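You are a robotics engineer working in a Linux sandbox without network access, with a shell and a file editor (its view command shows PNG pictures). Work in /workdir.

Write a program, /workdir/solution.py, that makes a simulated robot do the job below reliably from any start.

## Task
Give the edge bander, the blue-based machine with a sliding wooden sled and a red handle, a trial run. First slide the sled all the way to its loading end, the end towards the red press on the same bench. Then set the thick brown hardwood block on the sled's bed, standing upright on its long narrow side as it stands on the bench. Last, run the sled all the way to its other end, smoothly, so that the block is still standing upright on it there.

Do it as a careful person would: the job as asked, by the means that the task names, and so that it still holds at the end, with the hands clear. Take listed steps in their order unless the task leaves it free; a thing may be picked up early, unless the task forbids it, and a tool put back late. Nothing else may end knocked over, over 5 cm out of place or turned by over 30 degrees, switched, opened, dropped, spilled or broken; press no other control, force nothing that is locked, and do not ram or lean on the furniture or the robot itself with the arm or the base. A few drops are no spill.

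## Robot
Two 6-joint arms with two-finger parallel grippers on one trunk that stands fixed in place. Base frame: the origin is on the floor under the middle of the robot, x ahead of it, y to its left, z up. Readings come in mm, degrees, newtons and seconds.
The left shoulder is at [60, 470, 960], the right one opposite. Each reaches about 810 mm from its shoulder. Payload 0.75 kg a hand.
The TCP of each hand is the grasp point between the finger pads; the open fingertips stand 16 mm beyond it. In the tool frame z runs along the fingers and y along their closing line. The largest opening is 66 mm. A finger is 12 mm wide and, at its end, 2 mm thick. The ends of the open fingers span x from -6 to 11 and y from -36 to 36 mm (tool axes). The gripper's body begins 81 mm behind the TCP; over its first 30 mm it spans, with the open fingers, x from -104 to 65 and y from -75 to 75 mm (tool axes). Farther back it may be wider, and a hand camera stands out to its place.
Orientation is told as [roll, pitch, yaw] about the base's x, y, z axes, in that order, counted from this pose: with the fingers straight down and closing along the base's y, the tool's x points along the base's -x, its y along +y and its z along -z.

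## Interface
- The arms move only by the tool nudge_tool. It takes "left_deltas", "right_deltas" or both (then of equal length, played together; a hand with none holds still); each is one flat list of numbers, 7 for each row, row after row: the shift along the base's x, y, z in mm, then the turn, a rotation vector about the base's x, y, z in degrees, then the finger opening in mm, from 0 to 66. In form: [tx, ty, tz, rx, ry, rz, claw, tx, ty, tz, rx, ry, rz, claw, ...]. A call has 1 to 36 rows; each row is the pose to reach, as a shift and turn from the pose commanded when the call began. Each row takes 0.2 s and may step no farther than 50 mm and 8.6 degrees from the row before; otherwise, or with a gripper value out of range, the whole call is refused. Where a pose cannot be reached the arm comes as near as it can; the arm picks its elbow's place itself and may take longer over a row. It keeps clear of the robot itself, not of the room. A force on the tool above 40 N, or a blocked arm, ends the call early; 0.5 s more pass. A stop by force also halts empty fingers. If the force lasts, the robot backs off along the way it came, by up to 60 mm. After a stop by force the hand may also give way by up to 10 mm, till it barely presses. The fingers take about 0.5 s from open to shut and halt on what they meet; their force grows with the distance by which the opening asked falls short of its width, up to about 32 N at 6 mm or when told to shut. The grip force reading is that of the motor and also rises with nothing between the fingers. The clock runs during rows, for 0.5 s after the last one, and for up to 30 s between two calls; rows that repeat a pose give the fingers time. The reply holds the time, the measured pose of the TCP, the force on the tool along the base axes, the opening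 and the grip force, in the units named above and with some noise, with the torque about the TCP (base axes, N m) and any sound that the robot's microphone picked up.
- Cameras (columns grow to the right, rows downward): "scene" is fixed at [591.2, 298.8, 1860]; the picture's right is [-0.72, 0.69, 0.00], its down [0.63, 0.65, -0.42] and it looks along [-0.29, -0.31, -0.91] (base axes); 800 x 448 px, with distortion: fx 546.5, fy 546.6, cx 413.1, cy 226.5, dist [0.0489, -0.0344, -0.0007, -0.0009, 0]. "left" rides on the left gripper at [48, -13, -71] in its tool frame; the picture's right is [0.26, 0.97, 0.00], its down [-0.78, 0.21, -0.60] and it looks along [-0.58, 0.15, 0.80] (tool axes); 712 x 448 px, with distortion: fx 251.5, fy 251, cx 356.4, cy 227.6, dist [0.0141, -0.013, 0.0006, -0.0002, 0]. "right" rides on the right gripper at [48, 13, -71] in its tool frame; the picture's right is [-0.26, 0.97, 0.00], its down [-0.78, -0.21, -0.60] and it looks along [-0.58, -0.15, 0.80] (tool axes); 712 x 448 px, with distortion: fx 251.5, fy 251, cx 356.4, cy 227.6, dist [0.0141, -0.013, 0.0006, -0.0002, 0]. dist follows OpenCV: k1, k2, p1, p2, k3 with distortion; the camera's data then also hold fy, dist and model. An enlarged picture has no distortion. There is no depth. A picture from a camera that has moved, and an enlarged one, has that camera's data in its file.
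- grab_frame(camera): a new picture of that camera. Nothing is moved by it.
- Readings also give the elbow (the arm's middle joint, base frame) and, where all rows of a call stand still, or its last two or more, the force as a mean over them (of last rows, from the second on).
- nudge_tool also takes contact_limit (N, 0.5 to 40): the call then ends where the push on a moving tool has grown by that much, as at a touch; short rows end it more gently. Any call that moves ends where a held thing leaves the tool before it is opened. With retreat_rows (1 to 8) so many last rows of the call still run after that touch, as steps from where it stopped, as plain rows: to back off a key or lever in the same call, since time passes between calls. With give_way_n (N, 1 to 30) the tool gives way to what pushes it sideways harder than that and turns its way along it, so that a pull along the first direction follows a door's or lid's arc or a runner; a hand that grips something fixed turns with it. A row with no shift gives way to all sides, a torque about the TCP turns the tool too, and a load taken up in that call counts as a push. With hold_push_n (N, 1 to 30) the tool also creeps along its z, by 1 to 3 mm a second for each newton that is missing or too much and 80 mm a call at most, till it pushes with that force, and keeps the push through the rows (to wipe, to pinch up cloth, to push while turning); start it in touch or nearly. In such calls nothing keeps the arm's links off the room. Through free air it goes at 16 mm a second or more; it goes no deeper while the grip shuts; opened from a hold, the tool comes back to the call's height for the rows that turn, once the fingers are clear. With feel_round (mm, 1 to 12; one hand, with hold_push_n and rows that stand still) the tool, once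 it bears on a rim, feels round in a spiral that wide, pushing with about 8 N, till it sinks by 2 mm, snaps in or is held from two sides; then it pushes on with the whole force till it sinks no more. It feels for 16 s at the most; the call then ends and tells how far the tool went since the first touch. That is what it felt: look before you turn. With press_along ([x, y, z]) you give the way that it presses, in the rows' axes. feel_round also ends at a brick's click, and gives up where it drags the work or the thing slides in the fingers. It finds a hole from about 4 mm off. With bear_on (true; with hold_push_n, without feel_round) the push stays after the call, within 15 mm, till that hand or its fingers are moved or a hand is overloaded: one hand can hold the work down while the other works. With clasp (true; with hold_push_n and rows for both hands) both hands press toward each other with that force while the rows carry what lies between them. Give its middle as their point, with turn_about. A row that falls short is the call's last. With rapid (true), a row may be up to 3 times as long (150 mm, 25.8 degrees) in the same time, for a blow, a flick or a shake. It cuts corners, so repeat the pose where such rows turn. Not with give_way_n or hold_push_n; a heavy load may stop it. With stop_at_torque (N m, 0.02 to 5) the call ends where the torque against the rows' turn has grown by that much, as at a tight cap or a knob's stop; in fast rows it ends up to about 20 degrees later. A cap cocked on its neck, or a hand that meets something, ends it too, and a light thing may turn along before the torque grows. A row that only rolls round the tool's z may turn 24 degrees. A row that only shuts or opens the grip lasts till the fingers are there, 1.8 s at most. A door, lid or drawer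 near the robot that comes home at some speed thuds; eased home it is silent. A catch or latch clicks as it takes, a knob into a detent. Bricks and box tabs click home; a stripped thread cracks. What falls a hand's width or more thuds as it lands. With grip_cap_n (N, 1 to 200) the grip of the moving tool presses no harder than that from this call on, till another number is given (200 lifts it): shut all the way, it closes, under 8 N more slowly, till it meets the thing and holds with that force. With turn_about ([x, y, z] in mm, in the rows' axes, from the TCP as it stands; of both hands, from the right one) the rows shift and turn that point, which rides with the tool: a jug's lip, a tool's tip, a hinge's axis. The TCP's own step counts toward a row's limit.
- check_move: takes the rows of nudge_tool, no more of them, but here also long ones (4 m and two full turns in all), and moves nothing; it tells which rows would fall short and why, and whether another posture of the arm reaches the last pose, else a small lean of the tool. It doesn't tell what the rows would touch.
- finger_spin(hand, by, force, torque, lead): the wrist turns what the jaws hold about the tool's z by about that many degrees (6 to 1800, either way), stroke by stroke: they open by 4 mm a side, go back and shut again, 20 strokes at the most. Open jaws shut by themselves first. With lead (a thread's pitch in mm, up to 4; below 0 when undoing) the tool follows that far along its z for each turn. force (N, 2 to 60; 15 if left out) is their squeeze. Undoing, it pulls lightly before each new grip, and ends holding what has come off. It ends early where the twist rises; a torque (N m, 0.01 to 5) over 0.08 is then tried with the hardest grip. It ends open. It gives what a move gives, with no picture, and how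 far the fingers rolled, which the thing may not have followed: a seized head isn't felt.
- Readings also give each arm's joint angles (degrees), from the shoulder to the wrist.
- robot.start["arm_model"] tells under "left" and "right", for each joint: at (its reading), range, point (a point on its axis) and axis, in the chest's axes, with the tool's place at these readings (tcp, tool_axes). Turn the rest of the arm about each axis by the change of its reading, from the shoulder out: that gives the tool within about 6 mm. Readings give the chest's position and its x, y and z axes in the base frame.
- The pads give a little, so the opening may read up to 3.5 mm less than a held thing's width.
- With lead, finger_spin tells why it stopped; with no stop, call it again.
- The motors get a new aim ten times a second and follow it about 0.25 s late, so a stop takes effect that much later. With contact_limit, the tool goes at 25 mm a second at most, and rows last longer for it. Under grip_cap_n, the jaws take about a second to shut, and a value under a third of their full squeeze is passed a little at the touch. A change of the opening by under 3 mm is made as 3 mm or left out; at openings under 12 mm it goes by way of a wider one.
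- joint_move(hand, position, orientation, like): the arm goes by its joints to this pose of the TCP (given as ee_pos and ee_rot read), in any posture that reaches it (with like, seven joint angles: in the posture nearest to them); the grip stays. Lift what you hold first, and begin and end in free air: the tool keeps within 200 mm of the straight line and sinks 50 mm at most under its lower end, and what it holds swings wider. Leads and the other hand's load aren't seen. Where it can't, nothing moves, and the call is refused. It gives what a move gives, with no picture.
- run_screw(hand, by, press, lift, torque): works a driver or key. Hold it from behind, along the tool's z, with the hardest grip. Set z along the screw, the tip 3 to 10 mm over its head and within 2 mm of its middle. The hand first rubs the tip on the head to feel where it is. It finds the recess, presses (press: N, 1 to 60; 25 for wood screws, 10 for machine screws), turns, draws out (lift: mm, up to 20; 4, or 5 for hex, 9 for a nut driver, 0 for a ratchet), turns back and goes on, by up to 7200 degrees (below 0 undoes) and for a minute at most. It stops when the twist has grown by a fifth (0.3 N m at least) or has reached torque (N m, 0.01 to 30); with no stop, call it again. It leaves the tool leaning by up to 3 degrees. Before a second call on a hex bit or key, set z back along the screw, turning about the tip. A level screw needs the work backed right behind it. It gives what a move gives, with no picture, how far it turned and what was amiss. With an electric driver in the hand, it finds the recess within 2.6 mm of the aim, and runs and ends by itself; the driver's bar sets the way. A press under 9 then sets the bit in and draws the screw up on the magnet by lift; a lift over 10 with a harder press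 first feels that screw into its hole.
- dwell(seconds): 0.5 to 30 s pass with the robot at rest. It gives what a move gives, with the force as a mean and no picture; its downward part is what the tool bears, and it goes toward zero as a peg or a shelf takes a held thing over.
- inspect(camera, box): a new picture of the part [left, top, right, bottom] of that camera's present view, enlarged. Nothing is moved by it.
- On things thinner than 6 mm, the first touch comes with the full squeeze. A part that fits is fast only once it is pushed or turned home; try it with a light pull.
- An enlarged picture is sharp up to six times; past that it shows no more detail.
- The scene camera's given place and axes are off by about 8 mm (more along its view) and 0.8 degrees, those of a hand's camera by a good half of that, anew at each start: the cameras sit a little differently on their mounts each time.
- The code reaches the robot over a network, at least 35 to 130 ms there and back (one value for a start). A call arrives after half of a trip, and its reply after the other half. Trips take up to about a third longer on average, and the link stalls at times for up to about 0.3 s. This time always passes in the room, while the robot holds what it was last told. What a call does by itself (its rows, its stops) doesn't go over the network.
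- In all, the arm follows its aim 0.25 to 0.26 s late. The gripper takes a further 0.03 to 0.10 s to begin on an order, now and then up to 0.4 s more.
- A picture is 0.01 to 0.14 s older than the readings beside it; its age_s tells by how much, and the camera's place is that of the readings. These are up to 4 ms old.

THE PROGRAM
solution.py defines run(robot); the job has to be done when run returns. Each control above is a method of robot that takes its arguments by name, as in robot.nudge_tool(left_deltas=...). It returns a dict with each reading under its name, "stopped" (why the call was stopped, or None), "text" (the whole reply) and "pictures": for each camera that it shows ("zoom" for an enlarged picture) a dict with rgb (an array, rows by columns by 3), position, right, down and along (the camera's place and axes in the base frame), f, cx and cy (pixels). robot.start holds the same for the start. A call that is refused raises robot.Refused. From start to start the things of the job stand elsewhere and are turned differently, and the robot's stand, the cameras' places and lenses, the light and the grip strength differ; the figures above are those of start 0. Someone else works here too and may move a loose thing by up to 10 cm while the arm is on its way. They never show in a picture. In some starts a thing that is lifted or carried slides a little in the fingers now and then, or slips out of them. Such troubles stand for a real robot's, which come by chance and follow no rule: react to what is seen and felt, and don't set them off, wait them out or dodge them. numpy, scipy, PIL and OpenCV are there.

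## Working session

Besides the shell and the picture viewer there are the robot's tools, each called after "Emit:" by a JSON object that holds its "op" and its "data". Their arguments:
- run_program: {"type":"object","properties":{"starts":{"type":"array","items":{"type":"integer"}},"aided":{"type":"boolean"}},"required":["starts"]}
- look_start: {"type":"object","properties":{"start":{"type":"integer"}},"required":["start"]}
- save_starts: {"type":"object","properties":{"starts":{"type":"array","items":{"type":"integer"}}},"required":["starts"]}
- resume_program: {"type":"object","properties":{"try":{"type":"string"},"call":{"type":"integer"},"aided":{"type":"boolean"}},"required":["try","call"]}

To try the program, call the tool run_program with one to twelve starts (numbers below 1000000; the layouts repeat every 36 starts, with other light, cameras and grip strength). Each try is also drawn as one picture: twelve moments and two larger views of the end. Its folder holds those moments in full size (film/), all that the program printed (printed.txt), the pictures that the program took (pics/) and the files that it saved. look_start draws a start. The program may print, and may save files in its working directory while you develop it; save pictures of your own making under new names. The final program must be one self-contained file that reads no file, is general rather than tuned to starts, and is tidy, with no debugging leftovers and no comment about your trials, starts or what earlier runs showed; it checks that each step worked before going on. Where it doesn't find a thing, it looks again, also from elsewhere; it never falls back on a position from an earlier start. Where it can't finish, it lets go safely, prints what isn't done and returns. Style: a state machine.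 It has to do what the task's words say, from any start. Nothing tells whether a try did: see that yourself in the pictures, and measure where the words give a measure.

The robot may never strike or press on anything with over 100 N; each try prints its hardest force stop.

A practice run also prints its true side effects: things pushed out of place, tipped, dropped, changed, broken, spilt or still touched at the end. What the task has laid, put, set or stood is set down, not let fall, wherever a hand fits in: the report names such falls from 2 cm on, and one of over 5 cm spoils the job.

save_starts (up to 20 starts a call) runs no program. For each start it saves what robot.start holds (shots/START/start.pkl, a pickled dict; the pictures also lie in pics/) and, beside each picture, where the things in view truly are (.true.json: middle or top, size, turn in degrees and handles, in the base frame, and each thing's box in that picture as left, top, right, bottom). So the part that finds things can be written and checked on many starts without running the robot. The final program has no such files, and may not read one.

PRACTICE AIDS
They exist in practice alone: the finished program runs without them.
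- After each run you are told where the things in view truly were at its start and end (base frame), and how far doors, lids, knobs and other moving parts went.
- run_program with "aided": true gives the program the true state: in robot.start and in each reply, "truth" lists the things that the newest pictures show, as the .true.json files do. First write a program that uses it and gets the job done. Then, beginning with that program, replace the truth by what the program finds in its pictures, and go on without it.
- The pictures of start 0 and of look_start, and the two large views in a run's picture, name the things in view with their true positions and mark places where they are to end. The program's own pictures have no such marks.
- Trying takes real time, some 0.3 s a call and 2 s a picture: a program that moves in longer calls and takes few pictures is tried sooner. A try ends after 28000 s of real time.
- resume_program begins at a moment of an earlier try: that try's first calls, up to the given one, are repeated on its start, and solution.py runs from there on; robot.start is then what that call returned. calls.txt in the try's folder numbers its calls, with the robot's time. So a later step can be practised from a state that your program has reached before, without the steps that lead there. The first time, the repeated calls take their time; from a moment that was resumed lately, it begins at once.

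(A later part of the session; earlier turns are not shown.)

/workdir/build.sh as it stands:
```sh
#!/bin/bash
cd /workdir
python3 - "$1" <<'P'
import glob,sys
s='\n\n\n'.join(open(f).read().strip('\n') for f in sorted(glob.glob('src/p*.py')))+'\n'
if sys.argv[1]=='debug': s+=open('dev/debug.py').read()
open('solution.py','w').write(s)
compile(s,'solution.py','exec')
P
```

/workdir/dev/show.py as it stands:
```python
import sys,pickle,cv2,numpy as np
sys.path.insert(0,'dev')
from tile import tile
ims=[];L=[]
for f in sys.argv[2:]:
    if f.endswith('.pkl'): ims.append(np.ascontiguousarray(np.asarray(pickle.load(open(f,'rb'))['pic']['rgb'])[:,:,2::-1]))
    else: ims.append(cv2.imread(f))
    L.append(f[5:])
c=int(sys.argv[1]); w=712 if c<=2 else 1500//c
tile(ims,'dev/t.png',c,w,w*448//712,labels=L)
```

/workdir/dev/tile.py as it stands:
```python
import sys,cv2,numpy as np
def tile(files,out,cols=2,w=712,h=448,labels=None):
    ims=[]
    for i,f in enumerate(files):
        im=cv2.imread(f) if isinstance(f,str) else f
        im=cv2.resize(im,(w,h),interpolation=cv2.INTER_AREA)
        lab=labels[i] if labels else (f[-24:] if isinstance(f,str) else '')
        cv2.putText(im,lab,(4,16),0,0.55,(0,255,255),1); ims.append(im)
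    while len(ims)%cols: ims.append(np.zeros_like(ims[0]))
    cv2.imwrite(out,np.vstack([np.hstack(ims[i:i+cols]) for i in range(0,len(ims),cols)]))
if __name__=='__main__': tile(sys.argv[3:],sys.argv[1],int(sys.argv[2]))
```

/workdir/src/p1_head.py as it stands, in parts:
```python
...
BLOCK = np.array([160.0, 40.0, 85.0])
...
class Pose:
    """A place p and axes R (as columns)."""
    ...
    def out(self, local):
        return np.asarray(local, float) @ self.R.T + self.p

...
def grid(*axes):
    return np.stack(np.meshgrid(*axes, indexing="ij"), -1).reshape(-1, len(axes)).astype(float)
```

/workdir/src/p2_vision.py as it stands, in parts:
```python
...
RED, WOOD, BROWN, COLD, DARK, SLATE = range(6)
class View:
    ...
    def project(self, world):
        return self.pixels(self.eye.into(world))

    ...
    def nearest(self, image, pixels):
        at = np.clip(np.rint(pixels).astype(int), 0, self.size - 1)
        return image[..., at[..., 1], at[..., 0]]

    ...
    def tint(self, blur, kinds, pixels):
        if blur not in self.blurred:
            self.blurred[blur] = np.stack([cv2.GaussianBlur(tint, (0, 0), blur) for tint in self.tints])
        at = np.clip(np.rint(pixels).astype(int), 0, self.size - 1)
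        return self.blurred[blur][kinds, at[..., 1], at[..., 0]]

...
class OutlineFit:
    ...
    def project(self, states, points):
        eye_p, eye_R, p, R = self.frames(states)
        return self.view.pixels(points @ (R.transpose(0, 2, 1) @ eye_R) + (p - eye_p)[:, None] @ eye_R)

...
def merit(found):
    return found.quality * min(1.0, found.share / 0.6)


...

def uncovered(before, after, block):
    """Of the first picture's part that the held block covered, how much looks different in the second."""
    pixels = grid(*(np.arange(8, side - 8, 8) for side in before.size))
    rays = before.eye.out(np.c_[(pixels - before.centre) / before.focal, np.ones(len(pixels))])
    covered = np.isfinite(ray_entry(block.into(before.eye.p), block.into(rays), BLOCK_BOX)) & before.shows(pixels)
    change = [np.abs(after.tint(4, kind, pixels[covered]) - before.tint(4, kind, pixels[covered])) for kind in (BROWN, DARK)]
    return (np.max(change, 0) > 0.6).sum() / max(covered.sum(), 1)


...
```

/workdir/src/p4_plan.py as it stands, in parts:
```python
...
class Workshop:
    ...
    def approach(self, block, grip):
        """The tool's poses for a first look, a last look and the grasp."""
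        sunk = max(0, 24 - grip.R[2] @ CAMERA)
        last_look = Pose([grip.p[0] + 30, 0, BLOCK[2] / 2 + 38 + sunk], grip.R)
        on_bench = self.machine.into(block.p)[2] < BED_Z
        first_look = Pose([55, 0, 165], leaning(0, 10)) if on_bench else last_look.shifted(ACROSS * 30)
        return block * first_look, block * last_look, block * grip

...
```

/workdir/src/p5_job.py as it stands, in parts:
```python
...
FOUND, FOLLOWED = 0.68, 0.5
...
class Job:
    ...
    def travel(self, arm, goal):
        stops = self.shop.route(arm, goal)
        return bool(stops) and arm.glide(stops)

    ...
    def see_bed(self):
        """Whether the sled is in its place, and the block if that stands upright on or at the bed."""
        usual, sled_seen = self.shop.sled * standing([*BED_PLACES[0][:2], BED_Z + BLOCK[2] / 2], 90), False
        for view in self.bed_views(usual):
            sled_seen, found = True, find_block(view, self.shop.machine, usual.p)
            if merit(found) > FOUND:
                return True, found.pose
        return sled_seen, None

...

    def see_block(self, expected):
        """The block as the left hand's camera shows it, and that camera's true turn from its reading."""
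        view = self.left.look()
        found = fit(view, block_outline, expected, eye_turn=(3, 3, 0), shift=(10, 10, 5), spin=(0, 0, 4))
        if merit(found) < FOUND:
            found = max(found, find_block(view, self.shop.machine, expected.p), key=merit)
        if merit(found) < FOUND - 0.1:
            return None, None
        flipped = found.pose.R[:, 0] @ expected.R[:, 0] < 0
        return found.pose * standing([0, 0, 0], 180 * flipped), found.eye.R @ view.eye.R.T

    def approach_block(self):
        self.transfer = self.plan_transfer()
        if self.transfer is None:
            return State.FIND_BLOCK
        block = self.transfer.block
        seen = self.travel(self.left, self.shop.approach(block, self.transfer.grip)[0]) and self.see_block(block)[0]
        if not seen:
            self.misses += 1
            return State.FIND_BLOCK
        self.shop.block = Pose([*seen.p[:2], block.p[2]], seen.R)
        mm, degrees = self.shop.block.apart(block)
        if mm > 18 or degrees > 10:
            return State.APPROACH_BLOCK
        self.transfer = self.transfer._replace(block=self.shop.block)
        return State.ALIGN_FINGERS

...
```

```bash
cd /workdir && sed -n '/== FIND_BLOCK/,/== GRIP_BLOCK/p' runs/013_start135/log.txt | head -60 | cut -c1-190; R=runs/013_start135; python3 dev/show.py 2 $R/f09left_block.jpg $R/v10left.pkl $R/f10left_block.jpg $R/v13left.pkl
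```

```text
== FIND_BLOCK t=42.8
   pic 08scene TRUE block [484.0, 183.0, 892.0] yaw 177.0 tilt 0 sled [442.0, -60.0, 916.0] s=0.0
   fit block [<genexpr>] q=0.94 sh=1.00 p=[480.  188.3 890.3] yaw=-3.4 tilt=0.0 d=[ 0.9  2.1 -4.1] eye=[0. 0. 0.]
   fit block [<genexpr>] q=0.94 sh=1.00 p=[480.  188.3 890.2] yaw=-3.4 tilt=0.0 d=[ 0.9  1.9 -4.2] eye=[0. 0. 0.]
   fit block [<genexpr>] q=0.94 sh=1.00 p=[479.7 188.6 889.5] yaw=-3.4 tilt=0.0 d=[42.7  2.6 -4.9] eye=[0. 0. 0.]
== APPROACH_BLOCK t=42.8
   plan a=177 lean 60 tgt [106.   18.   36.5] gate [106.   18.   96.5] g[15.  16.5]
   t=59.4 L n=14 p=[ 422.   194.4 1059.5] lag=[-3.1  2.8  4.2] r=[-0.6  0.5 -0.3] F=[-10.6  10.5  -6.1] w=66.0 g=0.0 q=[40 13 73 -5 86 36]
   pic 09left TRUE block [484.0, 183.0, 892.0] yaw 177.0 tilt 0 sled [442.0, -60.0, 916.0] s=0.0
   fit block [see_block] q=1.00 sh=1.00 p=[484.2 180.  889.9] yaw=174.8 tilt=0.0 d=[ 4.2 -8.3 -0.3] eye=[ 1.4 -1.8 -0. ]
== ALIGN_FINGERS t=59.4
   t=63.7 L n=16 p=[ 441.7  182.3 1005.5] lag=[-0.9  1.1  8.9] r=[-0.8 -0.  -0.9] F=[ 2.6 -0.2  5.4] w=66.0 g=0.1 q=[ 52   4 116 -79  40 103]
   pic 10left TRUE block [484.0, 183.0, 892.0] yaw 177.0 tilt 0 sled [442.0, -60.0, 916.0] s=0.0
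   fit block [see_block] q=0.57 sh=0.55 p=[487.8 185.9 893.3] yaw=174.8 tilt=0.0 d=[3.6 6.  3.1] eye=[ 1.3  1.4 -0. ]
   fit block [<genexpr>] q=0.51 sh=0.90 p=[569.5 248.5 890.9] yaw=83.7 tilt=0.0 d=[0.6 1.8 0.6] eye=[1.1 0.7 0. ]
   fit block [<genexpr>] q=0.51 sh=0.90 p=[569.4 248.5 890.8] yaw=83.7 tilt=0.0 d=[0.6 2.  0.6] eye=[ 1.1  0.7 -0. ]
   fit block [<genexpr>] q=0.67 sh=0.67 p=[527.1 183.7 899.5] yaw=-0.8 tilt=0.0 d=[ 0.1 -2.6  9.3] eye=[ 0.2 -4.2 -0. ]
   t=74.3 L n=10 p=[ 441.6  181.4 1056.2] lag=[ -1.    0.2 -10.4] r=[ 1.1  1.3 -1. ] F=[ 1.9  0.7 -8.1] w=66.0 g=0.0 q=[ 52   1 109 -65  44  85]
== FIND_BLOCK t=74.3
   t=77.3 L n=12 p=[ 358.9  252.7 1079.1] lag=[-2.6  1.2  3.8] r=[-0.4  0.1 -0.2] F=[-7.4  6.  -7.6] w=66.0 g=0.0 q=[39 -4 92 -6 83 37]
   pic 11left TRUE block [484.0, 183.0, 892.0] yaw 177.0 tilt 0 sled [442.0, -60.0, 916.0] s=0.0
   fit block [<genexpr>] q=0.86 sh=0.79 p=[482.9 177.8 891.1] yaw=174.5 tilt=0.0 d=[ 9.8  3.5 -3.3] eye=[ 1.7 -2.   0. ]
   fit block [<genexpr>] q=0.85 sh=0.79 p=[482.3 177.9 891. ] yaw=174.5 tilt=0.0 d=[15.2  3.8 -3.4] eye=[ 1.7 -1.8 -0. ]
   fit block [<genexpr>] q=0.35 sh=1.00 p=[749.  321.8 894.3] yaw=108.5 tilt=0.0 d=[ 0.2  2.7 -0.1] eye=[ 0.4  0.  -0. ]
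== APPROACH_BLOCK t=77.3
   plan a=174 lean 60 tgt [106.   18.   36.5] gate [106.   18.   96.5] g[15.  16.5]
   t=85.6 L n=8 p=[ 427.1  186.  1060.8] lag=[-1.   2.9  4.7] r=[-0.9 -0.1  0.2] F=[-12.3  12.1  -7.9] w=66.0 g=0.0 q=[40 15 71 -5 85 35]
   pic 12left TRUE block [484.0, 183.0, 892.0] yaw 177.0 tilt 0 sled [442.0, -60.0, 916.0] s=0.0
   fit block [see_block] q=1.00 sh=1.00 p=[485.7 179.8 890.4] yaw=174.9 tilt=0.0 d=[ 2.8  2.  -0.7] eye=[ 1.2 -2.1  0. ]
== ALIGN_FINGERS t=85.6
   t=89.9 L n=16 p=[ 441.4  182.8 1002.1] lag=[-0.5  1.9  5.1] r=[-0.   0.1 -0.8] F=[ 2.  -3.1  3.8] w=66.0 g=0.1 q=[ 52   5 116 -78  40 101]
   pic 13left TRUE block [484.0, 183.0, 892.0] yaw 177.0 tilt 0 sled [442.0, -60.0, 916.0] s=0.0
   fit block [see_block] q=0.57 sh=0.56 p=[489.3 185.9 892.5] yaw=174.9 tilt=0.0 d=[3.6 6.2 1.4] eye=[1.1 1.  0. ]
   fit block [<genexpr>] q=0.47 sh=0.92 p=[568.1 249.3 891.4] yaw=81.6 tilt=0.0 d=[-0.8  2.9  0.3] eye=[1.8 0.4 0. ]
   fit block [<genexpr>] q=0.70 sh=0.66 p=[530.3 189.7 884.2] yaw=-3.5 tilt=0.0 d=[15.1  3.3 -6.9] eye=[ 1.5 -0.  -0. ]
   fit block [<genexpr>] q=0.49 sh=0.92 p=[568.7 248.7 891.3] yaw=82.3 tilt=0.0 d=[-0.4  8.   0.2] eye=[1.6 0.3 0. ]
   t=99.6 L n=10 p=[ 441.5  181.4 1056.3] lag=[ -0.4   0.5 -10.7] r=[ 1.3  1.2 -1. ] F=[ 1.1 -0.4 -9.5] w=66.0 g=0.1 q=[ 52   1 109 -64  44  83]
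== FIND_BLOCK t=99.6
   t=103.2 L n=15 p=[ 406.5  133.8 1069.3] lag=[-1.7  0.7  4.4] r=[ 0.5 -0.7 -0.7] F=[-15.2  17.4 -10.6] w=66.0 g=0.1 q=[ 51  28  49 -17 104  95]
   pic 14left TRUE block [484.0, 183.0, 892.0] yaw 177.0 tilt 0 sled [442.0, -60.0, 916.0] s=0.0
   fit block [<genexpr>] q=1.00 sh=0.90 p=[484.6 178.3 886.5] yaw=174.6 tilt=0.0 d=[11.4  4.2 -8. ] eye=[ 0.7 -1.8  0. ]
   fit block [<genexpr>] q=1.00 sh=0.90 p=[484.9 178.3 886.6] yaw=-5.4 tilt=0.0 d=[ 5.6  3.9 -7.8] eye=[ 0.7 -1.9  0. ]
   fit block [<genexpr>] q=0.55 sh=1.00 p=[676.6 813.4 894.6] yaw=8.3 tilt=0.0 d=[-4.9  2.6  0.2] eye=[-1.8 -4.  -0. ]
== APPROACH_BLOCK t=103.2
   plan a=175 lean 0 tgt [-15.  285.  -23.5] gate [ 20.  290.   36.5] g[15.  16.5]
   t=112.0 L n=13 p=[ 430.9  182.2 1043.2] lag=[ 1.1 -1.4 -8.3] r=[ 0.4  1.2 -0.3] F=[10.7 -9.3  2.4] w=66.0 g=0.0 q=[40 17 71 -5 85 34]
   pic 15left TRUE block [484.0, 183.0, 892.0] yaw 177.0 tilt 0 sled [442.0, -60.0, 916.0] s=0.0
   fit block [see_block] q=0.99 sh=1.00 p=[484.5 180.3 890.4] yaw=175.0 tilt=0.0 d=[-0.1  2.   3.9] eye=[ 1.2 -1.9 -0. ]
== ALIGN_FINGERS t=112.0
   t=114.6 L n=8 p=[437.  187.5 983.8] lag=[-1.6  1.8  8.6] r=[-1.  -0.3 -0.1] F=[ 0.1 -1.5  5.4] w=66.0 g=0.1 q=[37 22 75  0 82 32]
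   pic 16left TRUE block [484.0, 183.0, 892.0] yaw 177.0 tilt 0 sled [442.0, -60.0, 916.0] s=0.0
   fit block [see_block] q=1.00 sh=1.00 p=[483.1 181.2 890.7] yaw=175.3 tilt=0.0 d=[-1.3  0.9  4.2] eye=[ 1.6 -1.3 -0. ]
   t=118.2 L n=13 p=[465.3 183.5 903. ] lag=[-4.5  2.9  4.4] r=[-0.6  0.1 -0.1] F=[-15.7   9.9  -0.5] w=66.0 g=0.0 q=[34 32 73  2 75 29]
== GRIP_BLOCK t=118.2
== FIND_BLOCK t=161.1
   pic 21scene TRUE block [426.0, 229.0, 892.0] yaw 91.0 tilt 0 sled [442.0, -60.0, 916.0] s=0.0
   fit block [<genexpr>] q=0.73 sh=1.00 p=[421.4 234.  891. ] yaw=92.0 tilt=0.0 d=[ 2.4 -0.1 -3.5] eye=[0. 0. 0.]
   fit block [<genexpr>] q=0.73 sh=1.00 p=[421.2 234.4 890.2] yaw=91.9 tilt=0.0 d=[  2.4 -11.7  -4.2] eye=[0. 0. 0.]
   fit block [<genexpr>] q=0.45 sh=0.71 p=[742.6 156.9 894.3] yaw=0.2 tilt=0.0 d=[ 5.6 -0.  -0.1] eye=[0. 0. 0.]
== APPROACH_BLOCK t=161.1
```

View /workdir/dev/t.png

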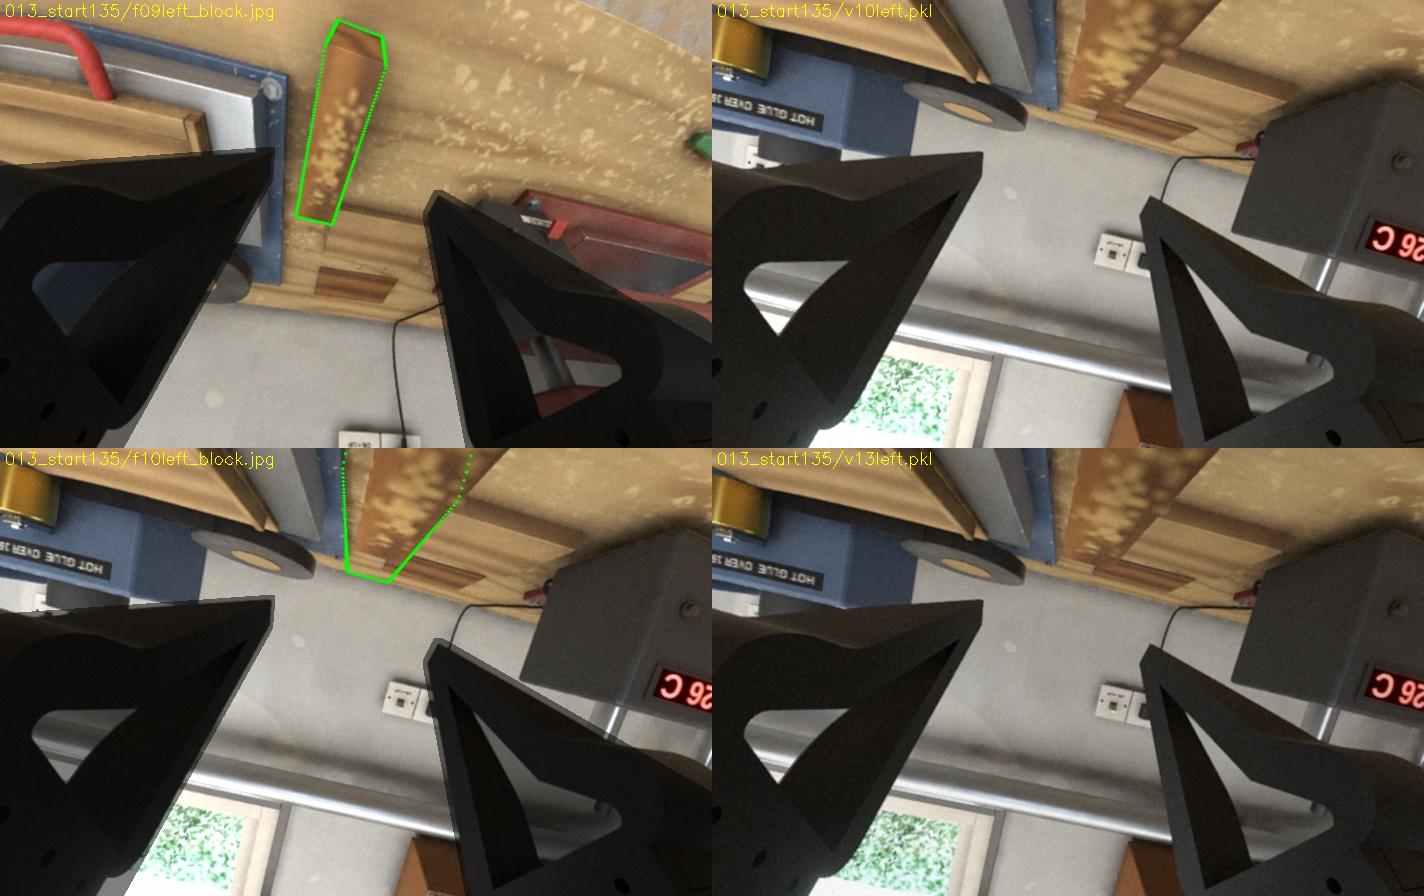

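```bash
cd /workdir && python3 - <<'E'
import re
def sub(f,a,b):
    s=open(f).read(); assert s.count(a)==1,(f,a,s.count(a)); open(f,'w').write(s.replace(a,b))
V='src/p2_vision.py';J='src/p5_job.py';P='src/p4_plan.py'
sub(V,'''    change = [np.abs(after.tint(4, kind, pixels[covered]) - before.tint(4, kind, pixels[covered])) for kind in (BROWN, DARK)]
    return (np.max(change, 0) > 0.6).sum() / max(covered.sum(), 1)
''','''    change = cv2.absdiff(*(cv2.GaussianBlur(view.rgb[..., 1], (0, 0), 4) for view in (before, after)))
    return (before.nearest(change, pixels[covered]) > 30).sum() / max(covered.sum(), 1)
''')
sub(V,'''def uncovered(''','''def is_hardwood(view, block):
    """Whether the picture is browner there than its pale wood, whose outlines can pass for the block's."""
    pixels = view.project(block.out(grid(*[np.linspace(-0.35, 0.35, 5)] * 3) * BLOCK))
    pale = (view.tints[WOOD] > 0.95) & (view.redness < 0.11) & (view.rgb[..., 1] > 100)
    level = np.median(view.tints[BROWN][pale]) if pale.any() else 0
    return np.mean(view.tint(2, BROWN, pixels) > level + 0.5) > 0.3


def uncovered(''')
sub(J,'''            if merit(found) > FOUND:
                return True, found.pose''','''            if merit(found) > FOUND and is_hardwood(view, found.pose):
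                return True, found.pose''')
sub(J,'''    def see_block(self, expected):''','''    def see_block(self, expected, search=False):''')
sub(J,'''        if merit(found) < FOUND:
            found = max(''','''        if search and merit(found) < FOUND:
            found = max(''')
sub(J,'''        seen = self.travel(self.left, self.shop.approach(block, self.transfer.grip)[0]) and self.see_block(block)[0]
''','''        arrived = self.travel(self.left, self.shop.approach(block, self.transfer.grip)[0])
        seen = arrived and self.see_block(block, search=True)[0]
''')
sub(P,"Pose([grip.p[0] + 30, 0, BLOCK[2] / 2 + 38 + sunk], grip.R)","Pose([grip.p[0] + 30 + sunk, 0, BLOCK[2] / 2 + 38 + sunk], grip.R)")
E
cd dev && export OMP_NUM_THREADS=1 && sed -e 's/^            rows.append.*/            rows.append((d[8:],pic,st[:9],true,float(m[2]),np.mean(v.tint(2,BROWN,v.project(B.out(grid(*[np.linspace(-.35,.35,5)]*3)*BLOCK)))>ref+.5),0*ref)) if st in("CHECK_BED","LINE_UP_BLOCK","SET_BLOCK","CHECK_RESULT","CHECK_BLOCK") or "scene" in pic else 0/' -e '/^for r in rows/,$d' t_col.py > t_col2.py && python3 t_col2.py; cat t_plan.py | head -40
```

```text
scene True 42 inner [0.33, 0.44, 0.9, 1.0, 1.0] ref [0.0, 0.0, 0.0] diff [0.33, 0.44, 0.9, 1.0, 1.0]
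scene False 5 inner [0.0, 0.0, 0.7, 0.88, 0.92] ref [0.0, 0.0, 0.0] diff [0.0, 0.0, 0.7, 0.88, 0.92]
right True 111 inner [0.75, 0.79, 0.84, 1.0, 1.0] ref [0.0, 0.0, 0.0] diff [0.75, 0.79, 0.84, 1.0, 1.0]
right False 14 inner [0.0, 0.0, 0.0, 0.09, 0.1] ref [0.0, 0.0, 0.0] diff [0.0, 0.0, 0.0, 0.09, 0.1]
from dv2 import *
def setup(s):
    r=start(s); th=tr(s); H=np.array(th['bander sled']['handles'][0]); B=th['hardwood block']
    a=Arm(None,'left',dict(r)); w=Workshop(a.chest); w.machine=w.sled=Pose(H+[0,120,0]); w.press=Pose(H+[94,565,-66]); w.block=standing(B['centre'],B['yaw'])
    return a,w
def d(a,w,x):
    if x is None: return 'NONE'
    x,stops=x
    ang=w.arm_room(a,[a.pose,*stops[:2]],a.angles)[1]
    room,q=w.arm_room(a,stops[1:],ang)
    return f" a={azimuth(x.block.R[:,0])%360:.0f} lean {180-tilt_of(x.grip):.0f} g{x.grip.p[[0,2]]} tgt {w.machine.into(x.target.p)[:2]} gate {w.machine.into(x.carry[-2].p)} n{len(x.carry)} room {room:.0f}"
if __name__=='__main__':
  for s in map(int,sys.argv[1:]):
    a,w=setup(s); t=time.time(); x=next(w.plans(a,False),None)
    print(f"{s:2d} H{w.machine.p[:2]} B{w.machine.into(w.block.p)[:2]} yaw {azimuth(w.block.R[:,0])%180:.0f} {time.time()-t:.1f}s",d(a,w,x))
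    if x and x[0].target.p[2]<900:
        w.block=x[0].target; print('      then',d(a,w,next(w.plans(a,False),None)))
```

```bash
cd /workdir/dev && export OMP_NUM_THREADS=1 && (python3 t_plan.py $(seq 0 17) > /tmp/a.txt & python3 t_plan.py $(seq 18 35) > /tmp/b.txt; wait; cat /tmp/a.txt /tmp/b.txt | cut -c1-150); cd .. && ./build.sh debug
```

```text
 0 H[392.  40.] B[-77. 307.] yaw 91 2.9s  a=91 lean 45 g[15.  16.5] tgt [106.  10.] gate [ 20.  290.   96.5] n5 room 27
 1 H[392. -10.] B[-72. 396.] yaw 96 1.8s  a=96 lean 55 g[15.  16.5] tgt [106.  10.] gate [ 20.  290.   96.5] n4 room 28
 2 H[392. -60.] B[ 55. 278.] yaw 4 0.8s  a=184 lean 55 g[15.  16.5] tgt [106.  18.] gate [106.   18.   96.5] n4 room 27
 3 H[342. -60.] B[-31. 228.] yaw 97 1.5s  a=97 lean 50 g[15.  16.5] tgt [106.  10.] gate [106.   10.   96.5] n4 room 27
 4 H[392. -60.] B[-43. 294.] yaw 100 1.3s  a=100 lean 55 g[15.  16.5] tgt [106.  18.] gate [ 60.  190.   96.5] n4 room 28
 5 H[392. -10.] B[-41. 270.] yaw 81 1.7s  a=81 lean 55 g[15.  16.5] tgt [106.  10.] gate [ 60.  190.   96.5] n4 room 28
 6 H[442. -10.] B[ 16. 290.] yaw 92 1.8s  a=92 lean 0 g[15.  16.5] tgt [-15. 285.] gate [-15.  285.   36.5] n4 room 41
      then  a=90 lean 60 g[15.  16.5] tgt [106.  18.] gate [106.   18.   96.5] n4 room 24
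 7 H[392. -10.] B[-67. 186.] yaw 83 1.9s  a=83 lean 55 g[15.  16.5] tgt [106.  10.] gate [106.   10.   96.5] n4 room 28
 8 H[392. -60.] B[ 87. 287.] yaw 69 3.0s  a=69 lean 0 g[15.  16.5] tgt [-15. 285.] gate [-15.  285.   36.5] n4 room 41
      then  a=90 lean 55 g[15.  16.5] tgt [106.  18.] gate [106.   18.   96.5] n4 room 28
 9 H[442. -10.] B[-31. 226.] yaw 72 1.3s  a=72 lean 60 g[15.  16.5] tgt [106.  18.] gate [106.   18.   96.5] n4 room 24
10 H[392. -10.] B[-20. 250.] yaw 84 1.7s  a=84 lean 55 g[15.  16.5] tgt [106.  10.] gate [106.   10.   96.5] n4 room 28
11 H[442. -10.] B[ 53. 237.] yaw 24 1.9s  a=204 lean 0 g[15.  16.5] tgt [-15. 285.] gate [-15.  285.   36.5] n4 room 22
      then  a=90 lean 60 g[15.  16.5] tgt [106.  18.] gate [106.   18.   96.5] n4 room 24
12 H[392. -10.] B[-67. 361.] yaw 79 2.0s  a=79 lean 55 g[15.  16.5] tgt [106.  10.] gate [ 20.  290.   96.5] n4 room 28
13 H[442. -10.] B[-29. 288.] yaw 70 1.2s  a=70 lean 55 g[15.  16.5] tgt [106.  18.] gate [ 60.  190.   96.5] n4 room 23
14 H[442. -60.] B[-37. 211.] yaw 50 0.4s  a=50 lean 60 g[15.  16.5] tgt [106.  18.] gate [106.   18.   96.5] n4 room 24
15 H[342. -60.] B[ 83. 343.] yaw 65 1.7s  a=245 lean 50 g[15.  16.5] tgt [106.  10.] gate [106.   10.   96.5] n4 room 27
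16 H[392.  40.] B[-39. 347.] yaw 76 2.8s  a=76 lean 45 g[15.  16.5] tgt [106.  10.] gate [ 20.  290.   96.5] n4 room 27
17 H[392.  40.] B[ 20. 358.] yaw 86 2.6s  a=266 lean 45 g[15.  16.5] tgt [106.  10.] gate [106.   10.   96.5] n4 room 27
18 H[392. -60.] B[ 44. 306.] yaw 84 1.5s  a=264 lean 45 g[15.  16.5] tgt [106.  18.] gate [106.   18.   96.5] n4 room 22
19 H[442. -60.] B[ 14. 440.] yaw 105 2.1s  a=285 lean 24 g[35.  16.5] tgt [-15. 285.] gate [-15.  285.   36.5] n4 room 28
      then  a=90 lean 60 g[15.  16.5] tgt [106.  18.] gate [106.   18.   96.5] n4 room 24
20 H[342. -60.] B[  3. 364.] yaw 126 1.9s  a=126 lean 50 g[15.  16.5] tgt [106.  10.] gate [106.   10.   96.5] n4 room 27
21 H[442. -10.] B[-16. 367.] yaw 121 1.1s  a=121 lean 60 g[15.  16.5] tgt [106.  18.] gate [ 60.  190.   96.5] n4 room 24
22 H[392. -10.] B[  4. 322.] yaw 109 2.5s  a=109 lean 55 g[15.  16.5] tgt [106.  10.] gate [106.   10.   96.5] n4 room 28
23 H[442. -10.] B[ 84. 337.] yaw 170 0.7s  a=170 lean 60 g[15.  16.5] tgt [106.  18.] gate [106.   18.   96.5] n4 room 24
24 H[392. -10.] B[123. 288.] yaw 58 1.0s  a=238 lean 40 g[15.  16.5] tgt [106.  18.] gate [106.   18.   96.5] n4 room 26
25 H[ 392. -110.] B[ 21. 415.] yaw 102 2.4s  a=282 lean 24 g[15.  16.5] tgt [-15. 285.] gate [-15.  285.   36.5] n4 room 35
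      then  a=90 lean 60 g[15.  16.5] tgt [106.  18.] gate [106.   18.   96.5] n4 room 24
26 H[442. -60.] B[ 65. 350.] yaw 119 2.6s  a=119 lean 0 g[15.  16.5] tgt [-15. 285.] gate [-15.  285.   36.5] n4 room 16
      then  a=90 lean 60 g[15.  16.5] tgt [106.  18.] gate [106.   18.   96.5] n4 room 24
27 H[442. -60.] B[ 42. 243.] yaw 177 0.3s  a=177 lean 60 g[15.  16.5] tgt [106.  18.] gate [106.   18.   96.5] n4 room 24
28 H[392.  40.] B[ 31. 259.] yaw 151 2.5s  a=151 lean 45 g[15.  16.5] tgt [106.  10.] gate [106.   10.   96.5] n4 room 27
29 H[392. -10.] B[-29. 407.] yaw 26 2.4s  a=206 lean 55 g[15.  16.5] tgt [106.  10.] gate [106.   10.   96.5] n4 room 28
30 H[342. -60.] B[ 98. 276.] yaw 138 1.0s  a=138 lean 50 g[15.  16.5] tgt [106.  10.] gate [106.   10.   96.5] n4 room 27
31 H[392.  40.] B[ 54. 258.] yaw 166 2.0s  a=166 lean 45 g[15.  16.5] tgt [106.  10.] gate [106.   10.   96.5] n4 room 26
32 H[342. -60.] B[  9. 344.] yaw 34 1.6s  a=214 lean 50 g[15.  16.5] tgt [106.  10.] gate [106.   10.   96.5] n4 room 27
33 H[392. -60.] B[-37. 282.] yaw 155 0.6s  a=155 lean 55 g[15.  16.5] tgt [106.  18.] gate [106.   18.   96.5] n4 room 28
34 H[392. -60.] B[ 13. 266.] yaw 32 1.9s  a=212 lean 55 g[15.  16.5] tgt [106.  18.] gate [106.   18.   96.5] n4 room 27
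35 H[392. -10.] B[-27. 337.] yaw 63 1.6s  a=243 lean 55 g[15.  16.5] tgt [106.  10.] gate [106.   10.   96.5] n4 room 28
```

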